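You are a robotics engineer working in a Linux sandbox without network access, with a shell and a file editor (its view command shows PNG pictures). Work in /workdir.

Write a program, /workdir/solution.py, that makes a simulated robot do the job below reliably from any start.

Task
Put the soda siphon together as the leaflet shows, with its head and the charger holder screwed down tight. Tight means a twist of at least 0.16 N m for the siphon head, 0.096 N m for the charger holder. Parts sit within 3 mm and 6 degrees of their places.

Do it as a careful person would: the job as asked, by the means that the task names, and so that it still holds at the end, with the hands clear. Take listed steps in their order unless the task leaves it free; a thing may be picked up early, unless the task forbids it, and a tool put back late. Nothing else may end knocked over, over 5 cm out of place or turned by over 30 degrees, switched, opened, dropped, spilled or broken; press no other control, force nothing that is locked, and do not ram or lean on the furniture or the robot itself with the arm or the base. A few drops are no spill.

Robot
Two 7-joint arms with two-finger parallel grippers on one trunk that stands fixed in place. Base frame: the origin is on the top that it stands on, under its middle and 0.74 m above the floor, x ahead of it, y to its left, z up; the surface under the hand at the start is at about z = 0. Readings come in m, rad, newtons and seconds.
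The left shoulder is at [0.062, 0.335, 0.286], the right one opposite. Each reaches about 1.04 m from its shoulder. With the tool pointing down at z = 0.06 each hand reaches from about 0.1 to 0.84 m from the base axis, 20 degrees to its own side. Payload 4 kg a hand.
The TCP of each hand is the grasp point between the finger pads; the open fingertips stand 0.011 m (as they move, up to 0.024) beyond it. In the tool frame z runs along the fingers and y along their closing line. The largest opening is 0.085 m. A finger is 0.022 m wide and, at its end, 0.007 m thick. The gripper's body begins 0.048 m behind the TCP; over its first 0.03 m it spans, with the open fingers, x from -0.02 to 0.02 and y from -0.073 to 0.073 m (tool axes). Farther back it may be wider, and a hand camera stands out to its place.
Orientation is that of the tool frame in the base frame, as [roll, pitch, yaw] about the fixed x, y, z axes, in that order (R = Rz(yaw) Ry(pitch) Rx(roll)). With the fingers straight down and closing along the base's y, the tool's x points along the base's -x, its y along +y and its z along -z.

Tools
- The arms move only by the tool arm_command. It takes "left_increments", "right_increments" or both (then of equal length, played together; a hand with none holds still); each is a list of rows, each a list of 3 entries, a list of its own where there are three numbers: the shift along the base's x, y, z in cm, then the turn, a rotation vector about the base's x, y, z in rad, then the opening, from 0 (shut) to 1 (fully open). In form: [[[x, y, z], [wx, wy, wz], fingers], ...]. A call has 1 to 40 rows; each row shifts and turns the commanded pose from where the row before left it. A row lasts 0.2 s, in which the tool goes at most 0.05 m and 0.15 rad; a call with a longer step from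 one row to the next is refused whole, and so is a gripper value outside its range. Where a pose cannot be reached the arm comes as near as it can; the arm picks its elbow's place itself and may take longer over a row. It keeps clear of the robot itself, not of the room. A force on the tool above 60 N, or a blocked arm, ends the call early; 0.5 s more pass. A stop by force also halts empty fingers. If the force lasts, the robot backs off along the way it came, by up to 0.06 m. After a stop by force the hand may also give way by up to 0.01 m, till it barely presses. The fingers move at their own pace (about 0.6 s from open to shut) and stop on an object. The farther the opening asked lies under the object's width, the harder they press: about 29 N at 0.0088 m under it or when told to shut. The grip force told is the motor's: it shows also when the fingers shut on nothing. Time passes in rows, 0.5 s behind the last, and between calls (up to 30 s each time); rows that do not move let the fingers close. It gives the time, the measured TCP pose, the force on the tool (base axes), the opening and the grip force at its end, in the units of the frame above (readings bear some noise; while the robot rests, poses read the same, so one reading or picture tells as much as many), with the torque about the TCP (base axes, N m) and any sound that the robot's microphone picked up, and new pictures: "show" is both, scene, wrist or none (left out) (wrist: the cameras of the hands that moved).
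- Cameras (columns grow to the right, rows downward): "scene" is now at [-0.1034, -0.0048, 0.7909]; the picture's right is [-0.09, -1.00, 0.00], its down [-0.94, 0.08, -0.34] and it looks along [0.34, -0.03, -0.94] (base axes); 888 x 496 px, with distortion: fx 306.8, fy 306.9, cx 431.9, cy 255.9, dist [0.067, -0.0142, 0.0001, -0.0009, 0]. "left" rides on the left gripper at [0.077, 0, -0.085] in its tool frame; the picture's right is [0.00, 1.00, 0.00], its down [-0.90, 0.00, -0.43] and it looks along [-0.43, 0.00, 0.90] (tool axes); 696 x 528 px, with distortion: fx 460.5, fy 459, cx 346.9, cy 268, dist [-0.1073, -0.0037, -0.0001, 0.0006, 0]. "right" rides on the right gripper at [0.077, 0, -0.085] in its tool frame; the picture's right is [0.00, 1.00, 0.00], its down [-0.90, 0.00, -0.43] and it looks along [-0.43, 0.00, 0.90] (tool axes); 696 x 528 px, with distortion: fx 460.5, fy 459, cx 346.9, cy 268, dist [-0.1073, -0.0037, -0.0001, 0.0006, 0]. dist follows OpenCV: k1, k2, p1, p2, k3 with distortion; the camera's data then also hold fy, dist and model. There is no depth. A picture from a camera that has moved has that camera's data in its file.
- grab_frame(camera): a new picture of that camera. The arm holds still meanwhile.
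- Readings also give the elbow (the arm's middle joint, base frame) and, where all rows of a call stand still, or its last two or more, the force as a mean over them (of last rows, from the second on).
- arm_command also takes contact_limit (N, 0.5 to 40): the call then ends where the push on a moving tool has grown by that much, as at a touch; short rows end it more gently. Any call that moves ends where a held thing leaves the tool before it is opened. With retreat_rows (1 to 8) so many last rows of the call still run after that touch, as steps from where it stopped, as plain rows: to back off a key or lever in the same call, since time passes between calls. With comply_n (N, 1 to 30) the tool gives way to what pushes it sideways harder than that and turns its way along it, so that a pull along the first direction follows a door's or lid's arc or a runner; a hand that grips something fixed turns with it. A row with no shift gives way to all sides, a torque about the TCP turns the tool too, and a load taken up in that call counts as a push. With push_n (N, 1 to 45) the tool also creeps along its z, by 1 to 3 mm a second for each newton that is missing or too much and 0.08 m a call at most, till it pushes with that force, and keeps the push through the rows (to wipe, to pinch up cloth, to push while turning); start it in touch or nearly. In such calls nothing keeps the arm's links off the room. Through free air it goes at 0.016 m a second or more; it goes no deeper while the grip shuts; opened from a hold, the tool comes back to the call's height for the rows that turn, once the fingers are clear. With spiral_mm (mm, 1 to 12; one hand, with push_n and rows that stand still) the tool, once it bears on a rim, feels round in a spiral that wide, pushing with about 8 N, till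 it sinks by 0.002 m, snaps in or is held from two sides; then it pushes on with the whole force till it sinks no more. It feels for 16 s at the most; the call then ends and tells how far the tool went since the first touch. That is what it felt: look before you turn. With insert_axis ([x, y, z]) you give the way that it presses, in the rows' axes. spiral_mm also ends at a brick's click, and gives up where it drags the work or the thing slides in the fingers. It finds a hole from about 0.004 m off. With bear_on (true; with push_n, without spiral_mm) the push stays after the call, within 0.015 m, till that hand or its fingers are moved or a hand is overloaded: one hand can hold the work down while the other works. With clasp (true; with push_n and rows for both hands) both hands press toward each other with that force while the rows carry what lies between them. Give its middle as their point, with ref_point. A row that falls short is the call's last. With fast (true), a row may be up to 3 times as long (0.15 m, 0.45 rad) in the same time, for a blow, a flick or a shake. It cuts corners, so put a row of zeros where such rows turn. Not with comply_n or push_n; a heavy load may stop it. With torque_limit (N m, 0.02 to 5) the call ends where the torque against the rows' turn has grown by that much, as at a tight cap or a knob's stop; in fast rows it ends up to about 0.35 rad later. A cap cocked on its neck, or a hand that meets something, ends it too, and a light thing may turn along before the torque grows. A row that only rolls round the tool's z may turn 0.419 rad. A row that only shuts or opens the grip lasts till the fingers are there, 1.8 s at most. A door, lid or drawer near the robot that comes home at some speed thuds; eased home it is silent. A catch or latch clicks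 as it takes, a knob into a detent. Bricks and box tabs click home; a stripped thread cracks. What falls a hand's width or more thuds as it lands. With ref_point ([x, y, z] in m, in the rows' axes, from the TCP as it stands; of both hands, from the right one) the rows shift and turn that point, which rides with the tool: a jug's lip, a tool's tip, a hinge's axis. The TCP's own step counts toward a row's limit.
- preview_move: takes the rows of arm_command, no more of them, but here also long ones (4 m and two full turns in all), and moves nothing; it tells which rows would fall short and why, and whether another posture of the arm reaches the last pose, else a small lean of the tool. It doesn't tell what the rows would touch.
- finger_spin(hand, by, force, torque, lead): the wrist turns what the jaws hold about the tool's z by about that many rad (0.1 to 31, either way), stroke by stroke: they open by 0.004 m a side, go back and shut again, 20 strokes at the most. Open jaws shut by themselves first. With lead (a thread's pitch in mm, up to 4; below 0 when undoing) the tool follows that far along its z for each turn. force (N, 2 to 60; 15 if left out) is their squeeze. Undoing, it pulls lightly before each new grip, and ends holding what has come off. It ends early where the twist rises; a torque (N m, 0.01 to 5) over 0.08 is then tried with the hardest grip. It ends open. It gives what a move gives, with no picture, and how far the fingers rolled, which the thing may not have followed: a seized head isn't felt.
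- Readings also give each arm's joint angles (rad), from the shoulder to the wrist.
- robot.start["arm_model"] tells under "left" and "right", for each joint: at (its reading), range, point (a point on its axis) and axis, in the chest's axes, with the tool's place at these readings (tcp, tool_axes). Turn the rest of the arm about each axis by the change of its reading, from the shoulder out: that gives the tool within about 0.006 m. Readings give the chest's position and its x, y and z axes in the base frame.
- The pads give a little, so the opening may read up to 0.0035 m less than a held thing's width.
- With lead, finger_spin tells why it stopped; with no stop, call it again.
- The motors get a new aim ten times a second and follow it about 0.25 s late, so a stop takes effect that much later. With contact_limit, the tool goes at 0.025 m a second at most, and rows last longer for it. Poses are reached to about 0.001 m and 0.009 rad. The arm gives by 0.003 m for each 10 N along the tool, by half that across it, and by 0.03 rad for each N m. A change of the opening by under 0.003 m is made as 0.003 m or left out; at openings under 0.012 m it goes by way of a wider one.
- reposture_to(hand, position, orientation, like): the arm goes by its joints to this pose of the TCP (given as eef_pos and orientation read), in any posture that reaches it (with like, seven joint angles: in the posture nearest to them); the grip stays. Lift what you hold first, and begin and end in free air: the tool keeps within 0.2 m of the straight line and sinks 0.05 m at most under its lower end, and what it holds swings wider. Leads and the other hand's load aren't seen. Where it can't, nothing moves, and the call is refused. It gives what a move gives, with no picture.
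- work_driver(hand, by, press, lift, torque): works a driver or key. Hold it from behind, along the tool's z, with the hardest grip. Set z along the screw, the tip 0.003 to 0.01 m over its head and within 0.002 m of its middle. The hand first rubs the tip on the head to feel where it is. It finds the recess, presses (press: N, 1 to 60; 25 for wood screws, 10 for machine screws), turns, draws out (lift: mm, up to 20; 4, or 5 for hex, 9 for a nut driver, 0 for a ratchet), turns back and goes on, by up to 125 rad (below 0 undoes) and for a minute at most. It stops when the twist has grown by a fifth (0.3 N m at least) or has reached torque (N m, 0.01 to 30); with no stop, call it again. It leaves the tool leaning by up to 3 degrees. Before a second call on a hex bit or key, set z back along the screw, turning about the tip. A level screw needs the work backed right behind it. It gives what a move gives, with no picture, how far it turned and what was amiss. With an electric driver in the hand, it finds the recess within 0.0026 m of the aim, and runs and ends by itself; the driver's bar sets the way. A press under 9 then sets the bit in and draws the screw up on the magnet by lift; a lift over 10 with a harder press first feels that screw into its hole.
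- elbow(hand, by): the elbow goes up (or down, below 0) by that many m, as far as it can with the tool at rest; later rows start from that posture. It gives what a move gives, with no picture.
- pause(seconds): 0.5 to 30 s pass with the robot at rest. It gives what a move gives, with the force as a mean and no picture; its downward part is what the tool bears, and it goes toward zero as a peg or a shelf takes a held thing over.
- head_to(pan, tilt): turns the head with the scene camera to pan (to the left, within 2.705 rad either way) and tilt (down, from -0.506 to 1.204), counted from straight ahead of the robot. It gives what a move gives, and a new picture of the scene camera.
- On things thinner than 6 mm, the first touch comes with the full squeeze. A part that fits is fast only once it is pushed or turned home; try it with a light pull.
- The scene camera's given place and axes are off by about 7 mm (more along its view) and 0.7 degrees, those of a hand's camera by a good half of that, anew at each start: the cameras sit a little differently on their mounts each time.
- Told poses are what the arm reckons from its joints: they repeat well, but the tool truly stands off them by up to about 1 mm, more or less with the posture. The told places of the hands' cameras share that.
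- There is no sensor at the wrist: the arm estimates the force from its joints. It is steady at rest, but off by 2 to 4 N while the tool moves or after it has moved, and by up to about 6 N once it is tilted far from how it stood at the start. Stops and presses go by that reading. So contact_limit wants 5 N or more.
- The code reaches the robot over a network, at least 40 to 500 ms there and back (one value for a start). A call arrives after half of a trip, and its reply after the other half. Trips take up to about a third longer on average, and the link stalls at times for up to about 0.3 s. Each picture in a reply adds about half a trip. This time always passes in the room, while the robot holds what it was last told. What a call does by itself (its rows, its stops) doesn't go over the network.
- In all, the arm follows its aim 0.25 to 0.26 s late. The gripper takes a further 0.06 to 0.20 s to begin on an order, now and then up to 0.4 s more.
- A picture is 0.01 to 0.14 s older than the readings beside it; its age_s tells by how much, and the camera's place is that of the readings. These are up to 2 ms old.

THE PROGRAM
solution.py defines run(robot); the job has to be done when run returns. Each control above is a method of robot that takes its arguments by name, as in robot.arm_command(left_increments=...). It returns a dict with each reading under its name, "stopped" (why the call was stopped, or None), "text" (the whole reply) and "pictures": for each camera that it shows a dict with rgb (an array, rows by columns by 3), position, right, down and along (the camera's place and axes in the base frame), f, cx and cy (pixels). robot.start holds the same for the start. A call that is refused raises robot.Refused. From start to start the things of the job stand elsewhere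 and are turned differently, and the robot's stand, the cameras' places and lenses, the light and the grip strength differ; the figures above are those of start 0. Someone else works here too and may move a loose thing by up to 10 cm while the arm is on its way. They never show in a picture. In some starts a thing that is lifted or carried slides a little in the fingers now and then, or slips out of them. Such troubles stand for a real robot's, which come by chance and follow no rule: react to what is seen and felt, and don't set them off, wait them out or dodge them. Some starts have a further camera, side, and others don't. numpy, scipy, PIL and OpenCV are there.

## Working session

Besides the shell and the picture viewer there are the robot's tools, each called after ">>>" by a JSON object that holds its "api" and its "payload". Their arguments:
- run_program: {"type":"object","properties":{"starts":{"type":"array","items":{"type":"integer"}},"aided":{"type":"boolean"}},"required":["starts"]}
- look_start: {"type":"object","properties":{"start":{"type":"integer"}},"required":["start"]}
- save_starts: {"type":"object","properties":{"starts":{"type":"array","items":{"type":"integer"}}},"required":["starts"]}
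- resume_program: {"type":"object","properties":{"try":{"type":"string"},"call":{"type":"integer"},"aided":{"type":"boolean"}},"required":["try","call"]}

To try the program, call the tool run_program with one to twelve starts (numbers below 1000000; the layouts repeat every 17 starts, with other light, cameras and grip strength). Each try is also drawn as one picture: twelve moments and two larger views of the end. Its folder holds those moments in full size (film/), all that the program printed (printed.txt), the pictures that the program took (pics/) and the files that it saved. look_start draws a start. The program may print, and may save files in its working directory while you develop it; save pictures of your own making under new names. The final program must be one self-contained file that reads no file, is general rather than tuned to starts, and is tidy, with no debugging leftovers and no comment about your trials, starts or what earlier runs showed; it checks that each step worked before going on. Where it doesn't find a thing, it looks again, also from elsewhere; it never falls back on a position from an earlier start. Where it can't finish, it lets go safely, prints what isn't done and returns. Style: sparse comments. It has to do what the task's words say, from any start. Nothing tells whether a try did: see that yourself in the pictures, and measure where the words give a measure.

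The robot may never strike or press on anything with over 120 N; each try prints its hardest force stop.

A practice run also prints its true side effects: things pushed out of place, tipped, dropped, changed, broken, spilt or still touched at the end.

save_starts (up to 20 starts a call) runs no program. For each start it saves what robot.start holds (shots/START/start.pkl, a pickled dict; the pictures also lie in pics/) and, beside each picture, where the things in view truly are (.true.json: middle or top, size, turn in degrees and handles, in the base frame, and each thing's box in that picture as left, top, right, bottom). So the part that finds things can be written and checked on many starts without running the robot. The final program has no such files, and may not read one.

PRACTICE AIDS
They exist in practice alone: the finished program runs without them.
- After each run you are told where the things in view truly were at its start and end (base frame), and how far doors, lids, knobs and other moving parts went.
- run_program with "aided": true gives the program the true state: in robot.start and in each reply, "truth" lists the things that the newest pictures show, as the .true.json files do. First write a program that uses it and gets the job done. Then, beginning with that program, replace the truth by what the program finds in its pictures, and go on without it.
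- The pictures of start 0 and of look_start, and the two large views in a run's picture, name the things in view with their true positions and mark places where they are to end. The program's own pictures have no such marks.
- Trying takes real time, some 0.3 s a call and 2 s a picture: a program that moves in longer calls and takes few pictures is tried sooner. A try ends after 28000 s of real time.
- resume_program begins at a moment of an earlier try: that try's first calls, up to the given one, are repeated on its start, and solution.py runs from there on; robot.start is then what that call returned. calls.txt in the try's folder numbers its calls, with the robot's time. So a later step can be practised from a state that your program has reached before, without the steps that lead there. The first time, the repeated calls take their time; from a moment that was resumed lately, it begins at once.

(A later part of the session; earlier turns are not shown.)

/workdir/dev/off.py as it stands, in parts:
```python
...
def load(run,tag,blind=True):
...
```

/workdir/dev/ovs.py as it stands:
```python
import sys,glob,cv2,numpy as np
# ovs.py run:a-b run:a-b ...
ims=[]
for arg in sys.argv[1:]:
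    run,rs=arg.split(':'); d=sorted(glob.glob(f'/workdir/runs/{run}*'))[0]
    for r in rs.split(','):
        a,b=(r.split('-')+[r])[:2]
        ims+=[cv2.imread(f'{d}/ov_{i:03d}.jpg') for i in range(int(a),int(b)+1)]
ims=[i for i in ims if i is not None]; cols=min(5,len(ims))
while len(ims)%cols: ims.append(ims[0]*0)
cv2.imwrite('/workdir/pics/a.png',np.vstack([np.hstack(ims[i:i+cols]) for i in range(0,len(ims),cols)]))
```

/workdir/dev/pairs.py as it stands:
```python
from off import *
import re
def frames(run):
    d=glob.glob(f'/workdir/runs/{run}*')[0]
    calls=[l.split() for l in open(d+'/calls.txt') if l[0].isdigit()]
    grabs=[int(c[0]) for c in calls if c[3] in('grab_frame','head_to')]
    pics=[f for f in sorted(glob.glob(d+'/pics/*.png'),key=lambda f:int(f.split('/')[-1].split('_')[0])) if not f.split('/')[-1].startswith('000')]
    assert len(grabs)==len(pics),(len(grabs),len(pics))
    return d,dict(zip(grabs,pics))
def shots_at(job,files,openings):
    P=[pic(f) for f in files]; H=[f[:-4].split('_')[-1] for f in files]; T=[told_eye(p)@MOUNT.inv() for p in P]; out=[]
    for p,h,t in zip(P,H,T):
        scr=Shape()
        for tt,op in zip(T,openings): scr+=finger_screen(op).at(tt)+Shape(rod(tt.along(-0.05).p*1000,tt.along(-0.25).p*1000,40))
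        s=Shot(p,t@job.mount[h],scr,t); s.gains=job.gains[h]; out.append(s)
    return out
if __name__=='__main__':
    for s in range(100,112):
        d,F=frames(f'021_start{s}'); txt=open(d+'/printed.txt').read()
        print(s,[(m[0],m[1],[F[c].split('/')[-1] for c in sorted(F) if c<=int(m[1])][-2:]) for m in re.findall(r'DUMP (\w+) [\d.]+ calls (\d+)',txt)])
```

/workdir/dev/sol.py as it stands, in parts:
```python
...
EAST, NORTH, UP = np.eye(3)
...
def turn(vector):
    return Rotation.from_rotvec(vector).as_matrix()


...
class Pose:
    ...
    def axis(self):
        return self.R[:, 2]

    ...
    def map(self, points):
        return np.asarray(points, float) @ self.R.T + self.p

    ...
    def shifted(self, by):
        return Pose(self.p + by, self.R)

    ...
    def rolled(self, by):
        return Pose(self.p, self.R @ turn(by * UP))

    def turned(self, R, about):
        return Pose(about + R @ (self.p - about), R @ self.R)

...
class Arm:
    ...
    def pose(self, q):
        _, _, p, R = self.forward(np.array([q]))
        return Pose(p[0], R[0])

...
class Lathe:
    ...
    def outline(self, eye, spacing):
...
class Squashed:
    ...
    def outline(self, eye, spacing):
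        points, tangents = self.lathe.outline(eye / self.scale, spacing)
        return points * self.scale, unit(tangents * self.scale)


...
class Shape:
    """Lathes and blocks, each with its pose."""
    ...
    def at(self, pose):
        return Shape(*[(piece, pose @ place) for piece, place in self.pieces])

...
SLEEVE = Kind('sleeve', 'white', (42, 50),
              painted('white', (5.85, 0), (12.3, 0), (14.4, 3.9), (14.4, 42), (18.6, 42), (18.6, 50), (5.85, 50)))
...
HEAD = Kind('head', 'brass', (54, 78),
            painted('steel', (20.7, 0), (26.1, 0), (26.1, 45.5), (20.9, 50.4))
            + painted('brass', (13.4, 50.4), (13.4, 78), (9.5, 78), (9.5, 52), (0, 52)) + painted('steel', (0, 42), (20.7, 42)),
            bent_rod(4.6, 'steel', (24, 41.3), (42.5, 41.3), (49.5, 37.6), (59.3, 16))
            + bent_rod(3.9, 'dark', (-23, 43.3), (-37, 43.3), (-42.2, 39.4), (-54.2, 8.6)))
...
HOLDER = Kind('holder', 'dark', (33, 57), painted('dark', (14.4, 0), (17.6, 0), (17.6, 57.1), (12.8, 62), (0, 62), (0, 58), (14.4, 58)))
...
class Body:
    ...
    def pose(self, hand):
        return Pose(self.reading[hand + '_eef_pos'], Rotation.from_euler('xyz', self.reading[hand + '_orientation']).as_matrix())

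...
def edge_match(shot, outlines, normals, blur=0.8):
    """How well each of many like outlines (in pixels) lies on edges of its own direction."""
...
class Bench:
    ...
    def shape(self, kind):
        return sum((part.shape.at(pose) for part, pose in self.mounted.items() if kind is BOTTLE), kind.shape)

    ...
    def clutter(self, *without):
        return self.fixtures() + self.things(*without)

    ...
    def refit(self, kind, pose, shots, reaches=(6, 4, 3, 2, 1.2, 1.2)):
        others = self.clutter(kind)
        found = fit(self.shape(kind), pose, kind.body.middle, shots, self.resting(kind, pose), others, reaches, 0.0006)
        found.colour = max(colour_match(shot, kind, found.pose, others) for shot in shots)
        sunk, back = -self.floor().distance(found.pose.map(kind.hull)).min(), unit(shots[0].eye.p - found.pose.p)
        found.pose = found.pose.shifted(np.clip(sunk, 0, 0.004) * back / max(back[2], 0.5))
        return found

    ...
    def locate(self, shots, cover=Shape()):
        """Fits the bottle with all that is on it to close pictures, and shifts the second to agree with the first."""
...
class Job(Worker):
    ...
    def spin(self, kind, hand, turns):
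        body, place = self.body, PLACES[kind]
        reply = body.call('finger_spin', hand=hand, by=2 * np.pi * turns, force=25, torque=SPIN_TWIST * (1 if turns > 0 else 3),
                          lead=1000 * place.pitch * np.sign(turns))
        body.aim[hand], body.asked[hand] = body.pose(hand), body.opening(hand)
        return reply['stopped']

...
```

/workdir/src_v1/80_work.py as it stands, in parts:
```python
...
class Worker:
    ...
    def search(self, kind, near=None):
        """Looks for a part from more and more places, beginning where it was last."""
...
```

View /workdir/runs/027_start127/film.png

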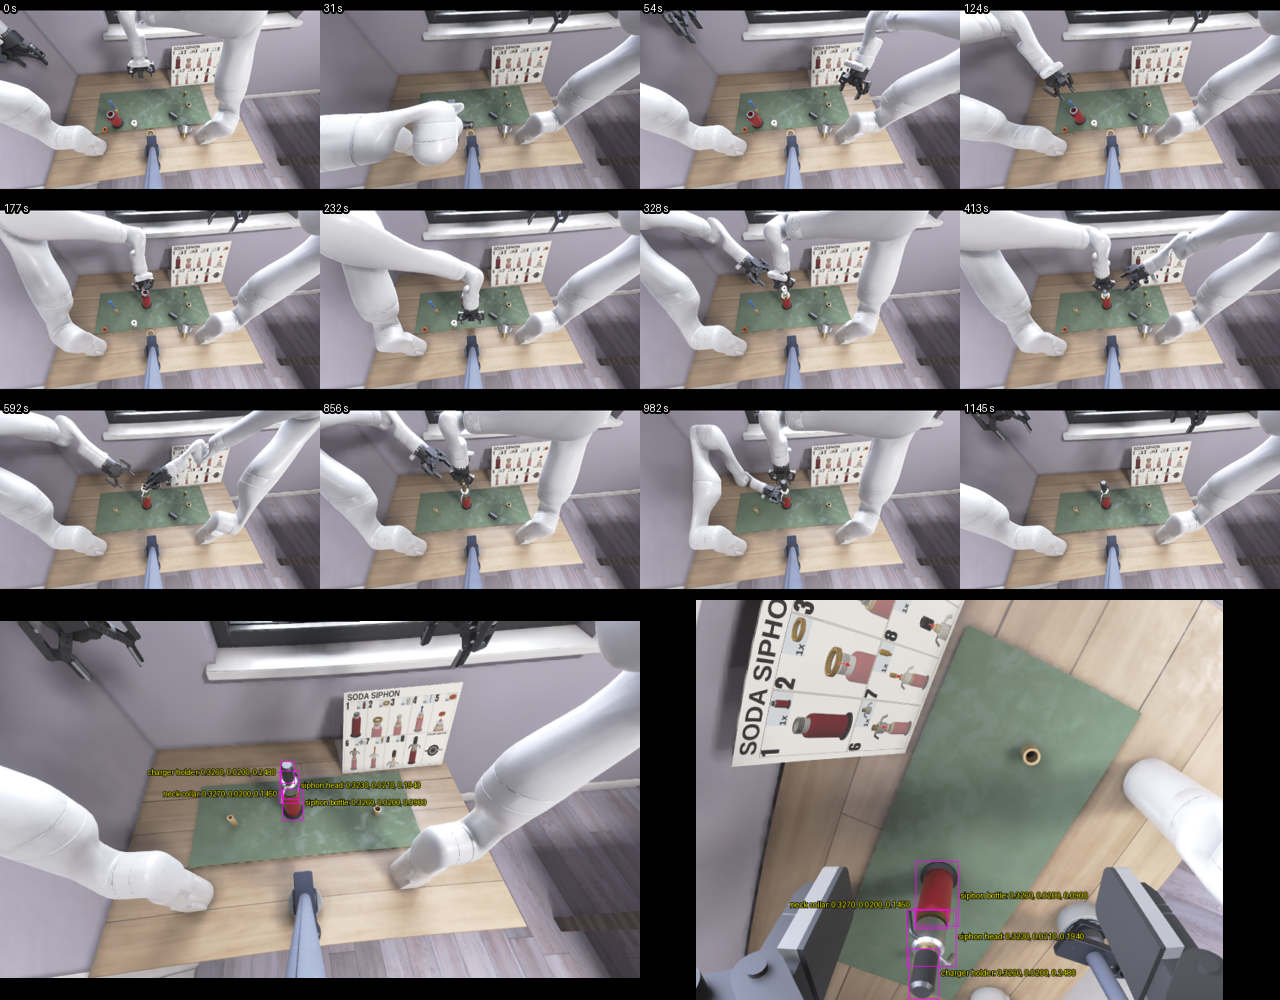

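```bash
cd /workdir; for s in 119 120 121 123 126; do echo "== $s"; awk '/DUMP seal/,/DUMP head/' runs/027_start$s/printed.txt | grep -E "inspect head|^   spin|torque grew" | tail -7 | sed -E 's/the twist at the wrist rose to the torque asked for/STOP/; s/\(.*hand\).*//' | cut -c1-90; done; awk '/DUMP charger/,/meas holder/' runs/027_start119/printed.txt | cut -c1-130;  awk '/DUMP charger/,/meas holder/' runs/027_start121/printed.txt | cut -c1-130 | uniq -c
```

```text
== 119
    inspect head [  0.1   0.2 145.4] tilt 0.2 spin -148 sup 0.62
   spin 1 STOP 0.035 2 tcp [0.237 0.036 0.234] None t 532.0
    inspect head [ -0.2  -0.3 145.5] tilt 0.3 spin -120 sup 0.56
      ! arm_command stopped in row 11 
      ! arm_command stopped in row 4 
    inspect head [  0.8   0.5 145.5] tilt 0.5 spin -121 sup 0.58
    inspect head [  0.8   0.5 145.5] tilt 0.6 spin -148 sup 0.64
== 120
   spin 1 STOP 0.035 2 tcp [0.235 0.03  0.234] None t 454.7
    inspect head [  0.4  -0.  145.4] tilt 0.2 spin -64 sup 0.69
   spin 1 STOP 0.035 2 tcp [0.235 0.031 0.234] None t 467.5
    inspect head [  0.4   0.3 145.6] tilt 0.3 spin -74 sup 0.63
      ! arm_command stopped in row 18 
      ! arm_command stopped in row 4 
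    inspect head [ -0.2  -0.6 145.7] tilt 0.3 spin -76 sup 0.71
== 121
   spin 1 STOP 5.672 5 tcp [ 0.371 -0.076  0.233] None t 487.4
    inspect head [ -0.    0.4 145.1] tilt 0.3 spin 163 sup 0.69
   spin 1 STOP 0.035 2 tcp [ 0.371 -0.076  0.233] None t 500.2
    inspect head [ -0.1  -0.2 145. ] tilt 0.3 spin 150 sup 0.62
      ! arm_command stopped in row 25 
      ! arm_command stopped in row 3 
    inspect head [ -0.   -0.1 145.4] tilt 0.3 spin 143 sup 0.68
== 123
    inspect head [ -0.1  -0.2 145.7] tilt 0.1 spin -45 sup 0.63
   spin 1 STOP 0.017 2 tcp [0.3   0.028 0.233] None t 484.2
    inspect head [  0.1   0.2 145.5] tilt 0.1 spin 147 sup 0.68
      ! arm_command stopped in row 28 
      ! arm_command stopped in row 3 
    inspect head [ -0.3  -0.3 145.7] tilt 0.2 spin 147 sup 0.58
    inspect head [ -0.3  -0.4 145.7] tilt 0.3 spin -65 sup 0.60
== 126
    inspect head [ -0.2  -0.  145.5] tilt 0.3 spin 179 sup 0.55
   spin 1 STOP 0.035 2 tcp [0.372 0.021 0.235] None t 563.0
    inspect head [ -0.    0.2 145.4] tilt 0.2 spin 29 sup 0.52
      ! arm_command stopped in row 19 
      ! arm_command stopped in row 5 
    inspect head [  0.1   0.1 145.6] tilt 0.0 spin 30 sup 0.57
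    inspect head [  0.1   0.  145.6] tilt 0.0 spin 154 sup 0.68
DUMP charger 620.4 calls 341
  reach holder right lean 60.0 spare 0.02 cost 4.8 t 620.4
SETBACK Setback the holder has moved t 640.4 calls 347 ['pick', 'g', 'reach']
  reach holder right lean -135.0 spare 0.009 cost 14.1 t 640.4
SETBACK Setback no room at the holder t 643.6 calls 350 ['pick', 'g', 'reach']
  reach holder right lean 110.0 spare 0.02 cost 10.8 t 643.6
SETBACK Setback the holder has moved t 655.2 calls 353 ['pick', 'g', 'reach']
  reach holder right lean 60.0 spare 0.02 cost 6.9 t 655.2
SETBACK Setback the holder has moved t 667.9 calls 357 ['pick', 'g', 'reach']
  reach holder right lean -135.0 spare 0.02 cost 15.7 t 667.9
SETBACK Setback the holder has moved t 671.5 calls 360 ['pick', 'g', 'reach']
  reach holder right lean 60.0 spare 0.02 cost 10.1 t 671.5
SETBACK Setback the holder has moved t 675.0 calls 363 ['pick', 'g', 'reach']
  reach holder right lean -135.0 spare 0.009 cost 20.3 t 675.0
SETBACK Setback the holder has moved t 678.4 calls 366 ['pick', 'g', 'reach']
  reach holder right lean 75.0 spare 0.02 cost 12.8 t 678.4
   held holder sup 0.26 moved 0.0 lean 75.0 w 0.036 18.6
   held holder sup 0.54 moved 1.7 lean 73.6 w 0.036 18.7
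      ! arm_command stopped in row 7 (right hand): the force on the tool changed by as much as was asked; the commanded pose now l
SETBACK Setback the holder needs another grip t 702.0 calls 386 ['seat']
  reach holder right lean 60.0 spare 0.02 cost 2.8 t 702.0
   held holder sup 0.62 moved 0.7 lean 59.6 w 0.0356 17.7
    meas holder n1 off -0.71 0.65 z 298.3 tilt 0.44 sup 0.79 0.79 moved 0.0 bz 8.2 mouth [  0.   0. 224.] F [ 0.9 -1.  -0.4] t 724
      1 DUMP charger 587.0 calls 329
      1   reach holder right lean 110.0 spare 0.02 cost 8.2 t 587.0
      1    held holder sup 0.59 moved 1.1 lean 109.6 w 0.036 27.6
      1    held holder sup 0.42 moved 0.1 lean 109.4 w 0.036 27.7
      1    spot ['holder?']
      1 SETBACK Setback the holder is not where it was t 619.1 calls 350 ['seat', 'put_down', 'look_at', 'forget']
      6    spot ['holder?']
      1    spot [('holder', [0.468, 0.11, 0.027], 0.01)]
      1   reach holder right lean 60.0 spare 0.02 cost 3.1 t 672.3
      1    spot ['holder?']
      1 SETBACK Setback the holder is not where it was t 680.1 calls 377 ['pick', 'g', 'reach', 'look_at', 'forget']
      6    spot ['holder?']
      1    spot [('holder', [0.468, 0.11, 0.027], 0.01)]
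      1   reach holder left lean 60.0 spare 0.02 cost 3.5 t 733.1
      1    spot ['holder?']
      1 SETBACK Setback the holder is not where it was t 743.0 calls 402 ['pick', 'g', 'reach', 'look_at', 'forget']
      6    spot ['holder?']
      1    spot [('holder', [0.467, 0.109, 0.027], 0.02)]
      1   reach holder right lean 60.0 spare 0.02 cost 3.4 t 785.8
      1    held holder sup 0.63 moved 0.8 lean 60.4 w 0.0355 27.9
      1     meas holder n1 off 0.43 2.77 z 298.2 tilt 0.39 sup 0.73 0.76 moved 0.1 bz 8.1 mouth [ -0.  -0. 224.] F [-2.4  0.5 -1.7] t 813.
```

```bash
cd /workdir; grep -n -B4 -A8 "t 299.5" runs/027_start124/printed.txt | cut -c1-170; echo; grep -n -B3 -A14 "t 440.4" runs/027_start127/printed.txt | cut -c1-170
```

```text
44-    inspect tube [-0.7 -0.5 15.8] tilt 0.2 spin 113 sup 0.79
45-    presence tube 0.76
46-DUMP tube 274.1 calls 179
47-  reach seal left lean 12.0 spare 0.02 cost 1.2 t 274.1
48:      ! arm_command stopped in row 1 (left hand): the held thing left the tool; the commanded pose is now the measured one sound None t 299.5
49-   held seal sup 0.61 moved 3.7 lean 9.6 w 0.0333 6.6
50-    meas seal n1 off 0.86 -0.74 z 214.9 tilt 0.21 sup 0.63 0.57 moved 0.3 bz 9.1 mouth [ -1.1  -0.2 179.1] F [0.9 0.5 0.7] t 307.8
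51-   watch right slant 69.0 across 135.0 t 320.5
52-    meas seal n2 off 1.03 -1.39 z 202.3 tilt 2.86 sup 0.68 0.59 moved 2.9 bz 9.0 mouth [ -0.9  -0.5 179.9] F [-0.1 -1.   1.4] t 320.5
53-    meas seal n2 off -0.09 0.37 z 189.6 tilt 2.75 sup 0.69 0.60 moved 0.2 bz 9.0 mouth [ -0.8  -0.6 180.1] F [ 0.6 -1.3  2.4] t 322.7
54-    meas seal n2 off -0.29 -0.51 z 186.0 tilt 3.00 sup 0.69 0.58 moved 0.1 bz 8.9 mouth [ -0.7  -0.6 180.2] F [ 0.6 -1.   1.6] t 324.6
55-    meas seal n2 off 0.10 -0.00 z 174.7 tilt 0.55 sup 0.69 0.68 moved 0.6 bz 9.0 mouth [ -0.7  -0.3 179.7] F [ 0.6 -1.5  0.9] t 329.1
56-    meas seal n2 off 0.63 -0.47 z 170.3 tilt 0.45 sup 0.70 0.66 moved 0.2 bz 9.1 mouth [ -0.9  -0.4 179.9] F [-0.5  0.7  5.4] t 331.3

62-    presence tube 0.82
63-DUMP tube 419.8 calls 239
64-  reach seal left lean 45.0 spare 0.02 cost 2.2 t 419.8
65:      ! arm_command stopped in row 1 (left hand): the held thing left the tool; the commanded pose is now the measured one sound None t 440.4
66-SETBACK Setback the fingers missed the seal t 443.6 calls 250 ['pick', 'squeeze']
67-  reach seal left lean 45.0 spare 0.02 cost 2.3 t 443.6
68-   held seal sup 0.72 moved 1.9 lean 44.9 w 0.0328 8.8
69-    meas seal n1 off 1.13 -0.37 z 214.9 tilt 0.21 sup 0.63 0.90 moved 0.5 bz 9.2 mouth [  0.4  -0.  179.6] F [ 0.2 -0.9  2.7] t 466.6
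70-   watch right slant 57.0 across 121.0 t 471.8
71-    meas seal n2 off -0.74 0.46 z 199.9 tilt 0.09 sup 0.62 0.86 moved 0.6 bz 9.2 mouth [  0.5  -0.1 179.5] F [1.  1.1 1.5] t 471.8
72-    meas seal n2 off 0.05 0.06 z 189.6 tilt 0.12 sup 0.62 0.85 moved 0.4 bz 9.4 mouth [  0.1  -0.1 179.6] F [1.2 1.3 0.6] t 474.5
73-    meas seal n2 off -0.27 -0.22 z 186.2 tilt 0.05 sup 0.63 0.84 moved 0.1 bz 9.4 mouth [  0.4  -0.1 180. ] F [1.9 2.8 1.6] t 477.0
74-    meas seal n2 off 0.69 0.27 z 173.9 tilt 0.23 sup 0.64 0.85 moved 0.2 bz 9.3 mouth [ -0.2  -0.4 180. ] F [0.5 0.  0.4] t 481.9
75-    meas seal n2 off -0.11 -0.11 z 170.1 tilt 0.38 sup 0.65 0.76 moved 0.2 bz 9.4 mouth [  0.4  -0.4 179.6] F [ 0.7 -0.1  1.1] t 485.0
76-    inspect seal [  0.7  -0.6 170.1] tilt 0.8 spin -8 sup 0.73
77-    presence seal 0.85
78-DUMP seal 489.5 calls 285
79-  reach head left lean 60.0 spare 0.02 cost 4.1 t 489.5
```

```bash
cd /workdir; cat > dev/findov.py <<'E'
import sys,re
# counts overlays up to a marker line: prints the overlay number range between two markers
d,a=sys.argv[1],sys.argv[2]
import glob,os
d=glob.glob(f'/workdir/runs/{d}*')[0]
t=os.path.getmtime(f'{d}/state_{a}.pkl')
print(len(glob.glob(d+'/ov_*.jpg')))
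E
python3 dev/findov.py 027_start119 charger; python3 dev/findov.py 027_start121 charger; python3 dev/ovs.py 027_start119:133-147; cp pics/a.png pics/b.png;  python3 dev/ovs.py 027_start121:116-125
```

```text
162
146
```

View /workdir/pics/b.png

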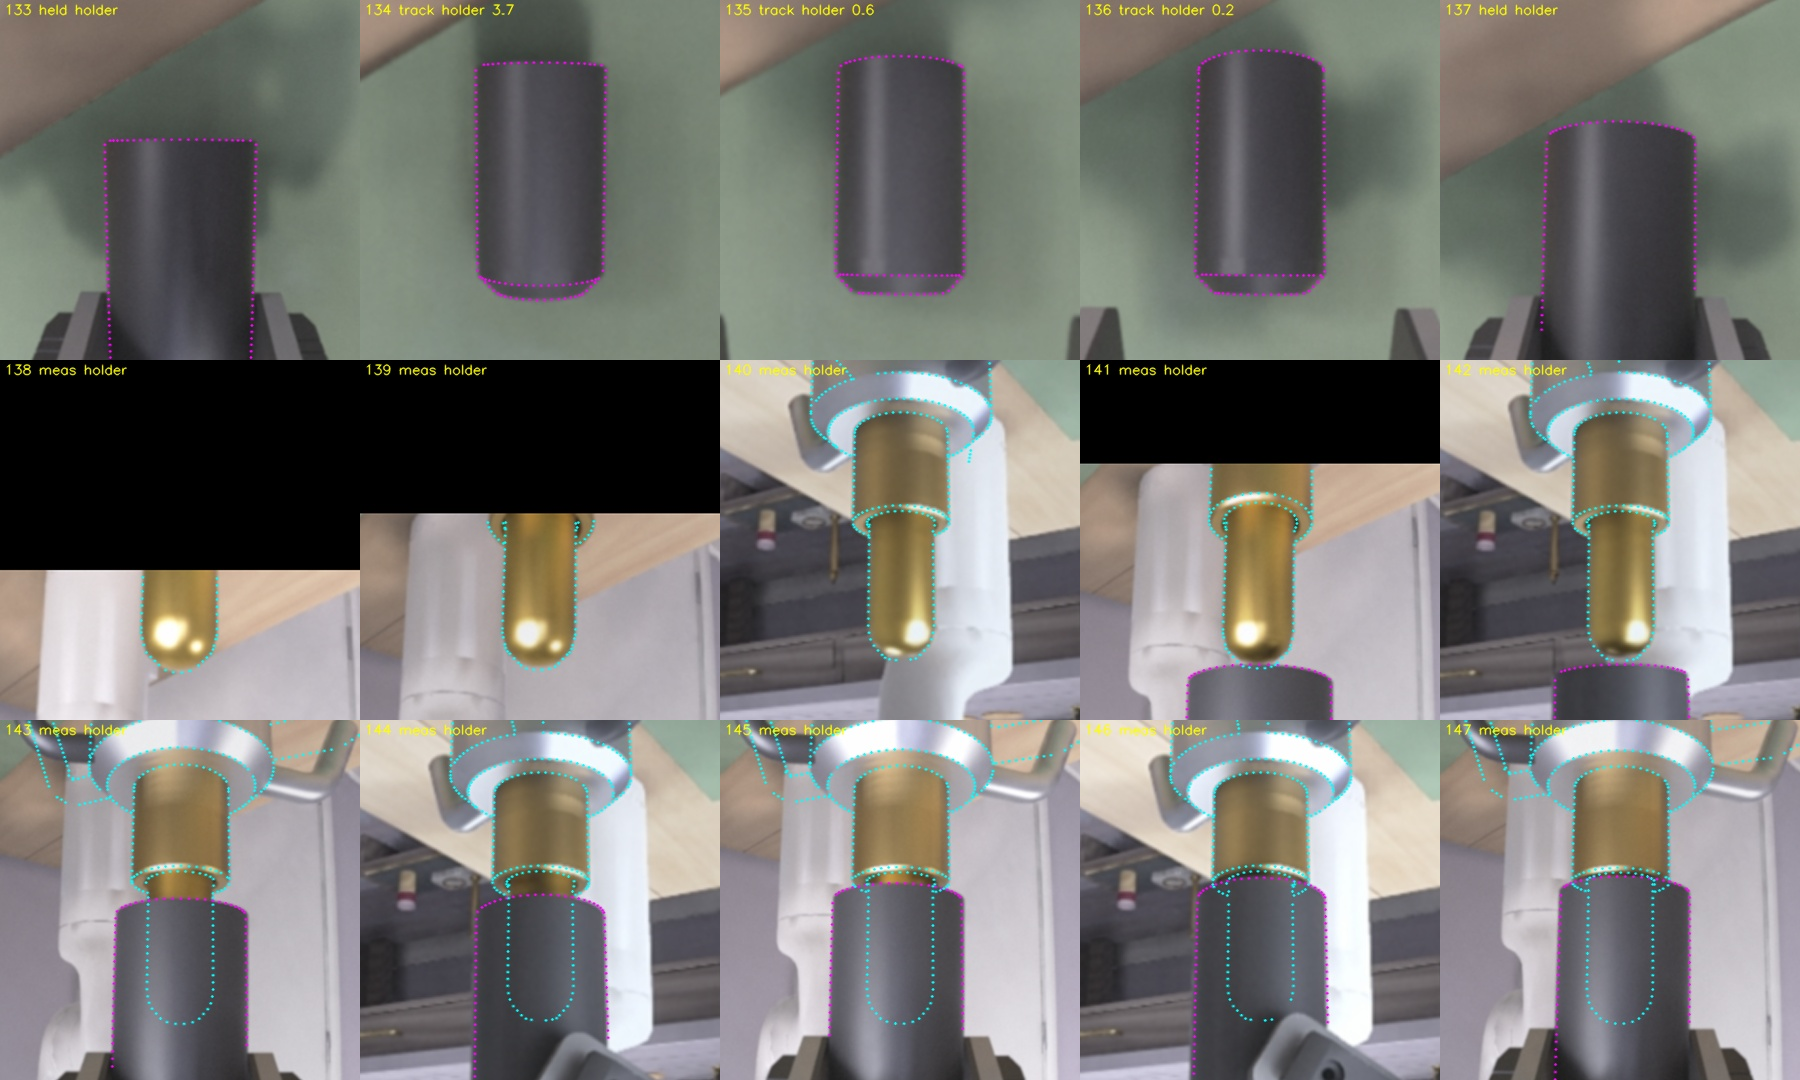

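View /workdir/pics/a.png

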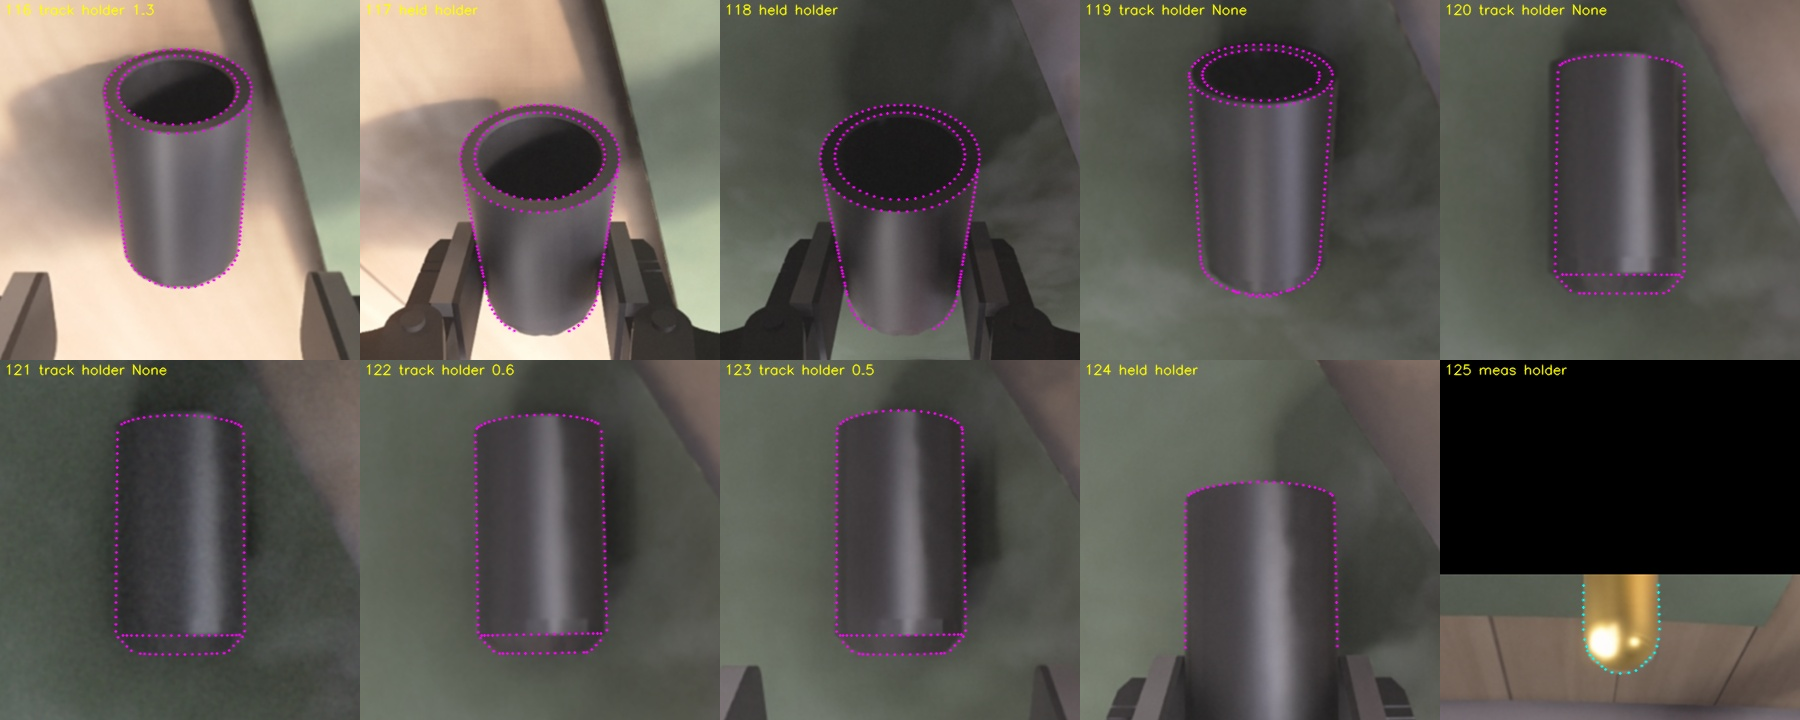

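```bash
cd /workdir; python3 dev/ovs.py 027_start119:123-132; cd dev; cat > t10.py <<'E'
from pairs import *
d,F=frames('027_start121'); job=load('027_start121','charger'); B=job.bench
ref=None
for c in sorted(F):
    if 346<c<432:
        sh=shots_at(job,[F[c]],[0.06])[0]
        if ref is None or c>420:
            B.loose.pop(HOLDER,None)
        best=None
        for yaw in np.arange(12)*np.pi/6:
            R=turn(yaw*UP)@HOLDER.lying[0]; p=Pose([0,0,0],R); p=p.shifted(np.array([0.468,0.11,0.0266])-p.map(HOLDER.body.middle))
            f=B.refit(HOLDER,p,[sh])
            if best is None or f.support>best.support: best=f
        ref=1
        if best.seen>0.3: print(c,F[c][-14:],f'sup {best.support:.2f} col {best.colour:.2f} seen {best.seen:.2f}',best.pose.map(HOLDER.body.middle),best.pose.axis,'dist',np.linalg.norm(sh.eye.p-best.pose.p).round(2),'bright',np.median(sh.rgb).round())
E
python3 t10.py
```

```text
350 /389_right.png sup 0.44 col 0.97 seen 1.00 [0.468 0.112 0.028] [-0.491 -0.871 -0.009] dist 0.19 bright 78.0
354 s/393_left.png sup 0.42 col 0.94 seen 1.00 [0.469 0.11  0.027] [-0.489 -0.872 -0.005] dist 0.36 bright 72.0
357 s/396_left.png sup 0.42 col 0.94 seen 1.00 [0.469 0.11  0.027] [-0.51  -0.86  -0.007] dist 0.38 bright 79.0
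360 s/400_left.png sup 0.38 col 0.96 seen 1.00 [0.469 0.109 0.028] [-0.507 -0.862 -0.031] dist 0.38 bright 80.0
363 s/403_left.png sup 0.38 col 0.92 seen 1.00 [0.468 0.11  0.027] [-0.495 -0.869  0.015] dist 0.41 bright 79.0
366 s/406_left.png sup 0.37 col 0.91 seen 1.00 [0.467 0.11  0.027] [-0.494 -0.87  -0.016] dist 0.42 bright 90.0
373 /414_right.png sup 0.51 col 0.93 seen 0.72 [0.468 0.11  0.027] [-0.501 -0.865  0.015] dist 0.49 bright 100.0
377 /418_right.png sup 0.47 col 0.97 seen 1.00 [0.466 0.111 0.028] [-0.494 -0.869  0.008] dist 0.25 bright 76.0
381 s/422_left.png sup 0.41 col 0.96 seen 1.00 [0.469 0.11  0.028] [-0.494 -0.869  0.026] dist 0.36 bright 68.0
384 s/425_left.png sup 0.43 col 0.95 seen 1.00 [0.469 0.109 0.027] [-0.494 -0.87   0.007] dist 0.38 bright 76.0
387 s/428_left.png sup 0.38 col 0.96 seen 1.00 [0.469 0.11  0.027] [-0.519 -0.854 -0.029] dist 0.38 bright 80.0
390 s/432_left.png sup 0.36 col 0.93 seen 1.00 [0.468 0.11  0.027] [-0.501 -0.865  0.012] dist 0.41 bright 75.0
393 s/435_left.png sup 0.38 col 0.93 seen 1.00 [0.467 0.11  0.027] [-0.498 -0.867  0.   ] dist 0.42 bright 93.0
399 /441_right.png sup 0.51 col 0.94 seen 0.71 [0.468 0.11  0.027] [-0.502 -0.865  0.008] dist 0.49 bright 98.0
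402 s/444_left.png sup 0.32 col 0.96 seen 1.00 [0.468 0.111 0.028] [-0.497 -0.867 -0.037] dist 0.23 bright 65.0
405 s/448_left.png sup 0.46 col 0.93 seen 1.00 [0.469 0.11  0.027] [-0.492 -0.87  -0.008] dist 0.36 bright 82.0
408 s/451_left.png sup 0.44 col 0.94 seen 1.00 [0.469 0.11  0.027] [-0.5   -0.866 -0.016] dist 0.37 bright 76.0
411 s/454_left.png sup 0.38 col 0.95 seen 1.00 [0.469 0.11  0.028] [-0.498 -0.867 -0.026] dist 0.38 bright 80.0
414 s/457_left.png sup 0.41 col 0.82 seen 1.00 [0.464 0.113 0.027] [-0.483 -0.875 -0.004] dist 0.41 bright 87.0
417 s/460_left.png sup 0.38 col 0.90 seen 0.75 [0.469 0.11  0.027] [-0.5   -0.866  0.002] dist 0.42 bright 103.0
423 /466_right.png sup 0.50 col 0.93 seen 0.71 [0.467 0.11  0.027] [-0.501 -0.865  0.019] dist 0.49 bright 98.0
427 /471_right.png sup 0.52 col 0.98 seen 1.00 [0.467 0.11  0.028] [-0.488 -0.873  0.014] dist 0.25 bright 81.0
429 /473_right.png sup 0.52 col 0.99 seen 1.00 [0.467 0.11  0.027] [-0.489 -0.872 -0.002] dist 0.18 bright 75.0
```

View /workdir/pics/a.png

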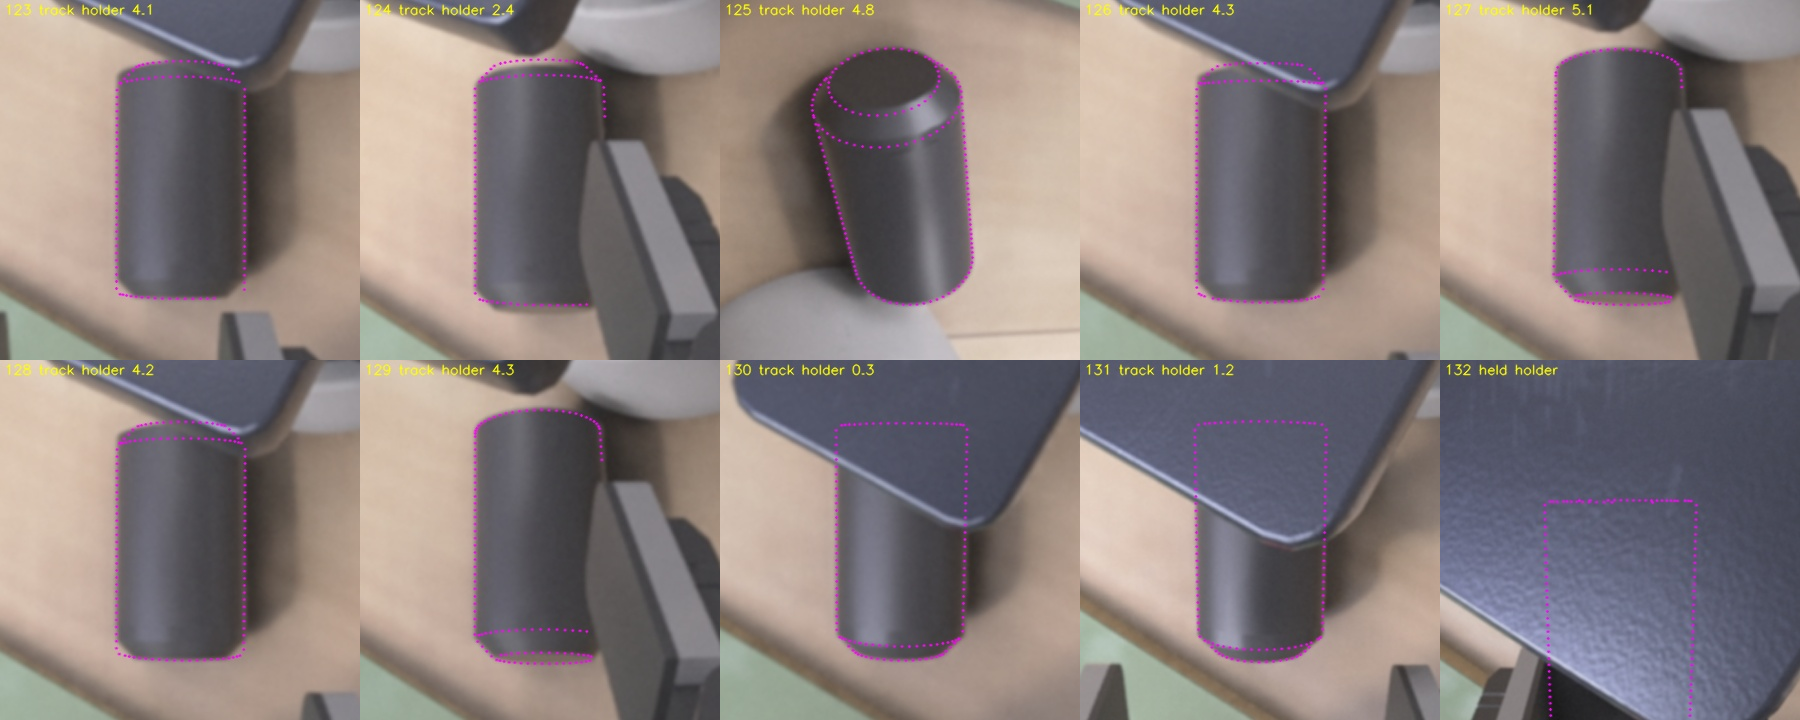

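```bash
cd /workdir/dev; cat > t11.py <<'E'
from pairs import *
TR={117:70,118:-150,119:-154,120:-70,121:142,122:-159,123:132,124:67,125:159,126:-176,127:152,128:-149}
arms=Shape(*HEAD.shape.pieces[1:])
def w(a): return int(round((a+90)%180-90))
def w2(a): return int(round((a+180)%360-180))
for s,yaw in TR.items():
    d,F=frames(f'027_start{s}'); job=load(f'027_start{s}','head'); B=job.bench
    txt=open(d+'/printed.txt').read(); end=int(re.search(r'DUMP head [\d.]+ calls (\d+)',txt)[1])
    calls=[l.split() for l in open(d+'/calls.txt') if l[0].isdigit()]
    last=max(int(c[0]) for c in calls if c[3]=='finger_spin' and int(c[0])<end)
    cs=[c for c in sorted(F) if last<c<=end]
    out=[]
    for c,op in zip(cs,(0.041,0.046,0.074,0.085,0.085)):
        sh=shots_at(job,[F[c]],[op])[0]
        B.locate([sh]); pose=B.pose(HEAD); others=B.clutter(HEAD)+Shape(HEAD.body).at(pose)
        R=[]
        for a in np.arange(72)*np.pi/36:
            p=pose.rolled(a); pts,uv,n,share=sh.outline(arms.at(p),p.p,others,3)
            R.append((edge_match(sh,uv[None],n,1.2)[0]*len(uv) if len(uv)>3 else 0,np.degrees(np.arctan2(p.R[1,0],p.R[0,0])),len(uv)))
        b=max(R); ty=np.degrees(np.arctan2(sh.tool.R[1,0],sh.tool.R[0,0]))
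        out.append(f'{w2(b[1]-yaw):4d}({b[0]:.0f}/{b[2]})')
        if op==0.074: hand=w(ty-yaw)
    print(s,'hand err',hand,'model',w2(np.degrees(np.arctan2(pose.R[1,0],pose.R[0,0]))-yaw),out,flush=True)
E
python3 t11.py > /tmp/t11.txt &
cat > t12.py <<'E'
from pairs import *
for run in sorted(glob.glob('/workdir/runs/02[37]*')):
    r=run.split('/')[-1]; d,F=frames(r); txt=open(d+'/printed.txt').read(); out=[]
    for tag,k in (('collar',SLEEVE),('charger',HOLDER)):
        job=load(r,tag); B=job.bench; c0=int(re.search(rf'DUMP {tag} [\d.]+ calls (\d+)',txt)[1])
        p=B.loose[k]
        if abs(p.axis[2])>0.7: continue
        for c in [c for c in sorted(F) if c>c0][:2]:
            sh=shots_at(job,[F[c]],[0.056])[0]; m=p.map(k.body.middle)
            a,b=(B.refit(k,q,[sh]) for q in (p,p.turned(turn(np.pi*UP),m)))
            out.append(f'{k.name[0]} {a.merit-b.merit:+.2f}')
    print(r,out,flush=True)
E
python3 t12.py; wait; cat /tmp/t11.txt
```

```text
023_start101 ['h +0.17', 'h +0.26']
023_start102 ['s +0.36', 's +0.30', 'h +0.13', 'h +0.16']
023_start104 ['h +0.24', 'h +0.23']
023_start105 ['h +0.24', 'h +0.24']
023_start106 ['h +0.14', 'h +0.22']
023_start108 ['h +0.25', 'h +0.19']
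023_start111 ['s +0.49', 's +0.52', 'h +0.10', 'h -0.08']
023_start112 ['h +0.15', 'h +0.28']
023_start113 ['h +0.22', 'h +0.16']
023_start114 ['h +0.22', 'h +0.24']
023_start115 ['h +0.16', 'h +0.26']
023_start116 ['h +0.20', 'h +0.24']
027_start117 ['h +0.32', 'h +0.20']
027_start118 ['h +0.21', 'h +0.29']
027_start119 ['s +0.39', 's +0.43', 'h -0.03', 'h +0.09']
027_start120 ['h +0.21', 'h +0.27']
027_start121 ['h +0.27', 'h +0.26']
027_start122 ['h +0.22', 'h +0.21']
027_start123 ['h +0.15', 'h +0.20']
027_start124 ['h +0.21', 'h +0.25']
027_start125 ['h +0.27', 'h +0.15']
027_start126 ['h +0.22', 'h +0.29']
027_start127 ['h +0.22', 'h +0.28']
027_start128 ['s +0.42', 's +0.43', 'h +0.47', 'h +0.08']
117 hand err 4 model 1 ['   4(65/118)', '   4(37/70)', '   3(39/78)', '   1(38/54)', '   1(55/95)']
118 hand err -1 model -2 ['  -2(46/96)', '  -1(33/84)', '  -2(39/84)', '  -3(40/75)', '  -2(54/98)']
119 hand err 35 model 34 ['   5(18/90)', '   1(27/82)', '-179(28/109)', '  -2(47/78)', '  -1(63/102)']
120 hand err -3 model -4 ['   0(62/116)', '  -1(40/81)', '  -1(45/82)', '  -3(47/101)', ' 176(28/58)']
121 hand err 10 model 7 ['  26(17/97)', '  13(31/83)', '  13(24/85)', '   7(65/104)', '   7(53/96)']
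122 hand err 44 model -137 ['  14(19/111)', '   4(27/84)', '   5(45/119)', '   4(37/75)', '   3(61/104)']
123 hand err 17 model 13 ['  17(50/119)', '  17(34/82)', '  17(38/80)', '   3(61/97)', '   3(47/95)']
124 hand err 4 model 5 ['   4(53/92)', '   5(43/72)', '   5(42/74)', '-180(25/53)', '   0(20/58)']
125 hand err 4 model 0 ['   4(80/129)', '   5(40/70)', '   5(42/74)', '   0(59/98)', '   0(43/88)']
126 hand err 57 model 3 ['  15(30/89)', '  15(36/83)', '  15(40/122)', '   4(59/99)', '   3(50/102)']
127 hand err 10 model 1 ['   3(53/104)', '   3(32/83)', '   2(34/87)', '   0(62/100)', '   1(46/99)']
128 hand err 5 model 5 ['   5(49/92)', '   5(41/82)', '   5(45/85)', '   5(38/68)', '   5(66/101)']
```

```bash
cd /workdir && ls && ls dev src && wc -l src/*.py && cat dev/build.sh
```

```text
data
dev
pics
runs
shots
solution.py
src
src_v1
src_v2
src_v3
src_v4
src_v5
start0
dev:
ba.py
boards.pkl
build.sh
col.pkl
dbg.py
dims.json
dims_a.json
e.py
e_old.py
ed.py
findov.py
geo.py
lib0.py
mock.py
mounts.pkl
mounts_a.pkl
mounts_ba.pkl
off.py
ov.py
ovs.py
pairs.py
poses.pkl
poses_a.pkl
sb.sh
sheet.py
sol.py
t1.py
t10.py
t11.py
t12.py
t2.py
t3.py
t4.py
t5.py
t6.py
t7.py
t8.py
t9.py
t_b.py
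t_board.py
t_cal.py
t_col.py
t_det.py
t_grasp.py
t_init.py
t_ov.py
t_p2.py
t_plan.py
unused.py
vis.py
x1.py
x2.py
x3.py
x4.py
x5.py
xl.py
xlib.py

src:
10_base.py
20_arm.py
30_shapes.py
40_motion.py
50_fit.py
60_find.py
70_grasp.py
80_work.py
90_job.py
    93 src/10_base.py
    83 src/20_arm.py
   260 src/30_shapes.py
   222 src/40_motion.py
   234 src/50_fit.py
   287 src/60_find.py
    81 src/70_grasp.py
   360 src/80_work.py
   376 src/90_job.py
  1996 total
#!/bin/bash
cd /workdir; cat src/*.py > dev/sol.py
cat dev/sol.py "$@" > solution.py
```

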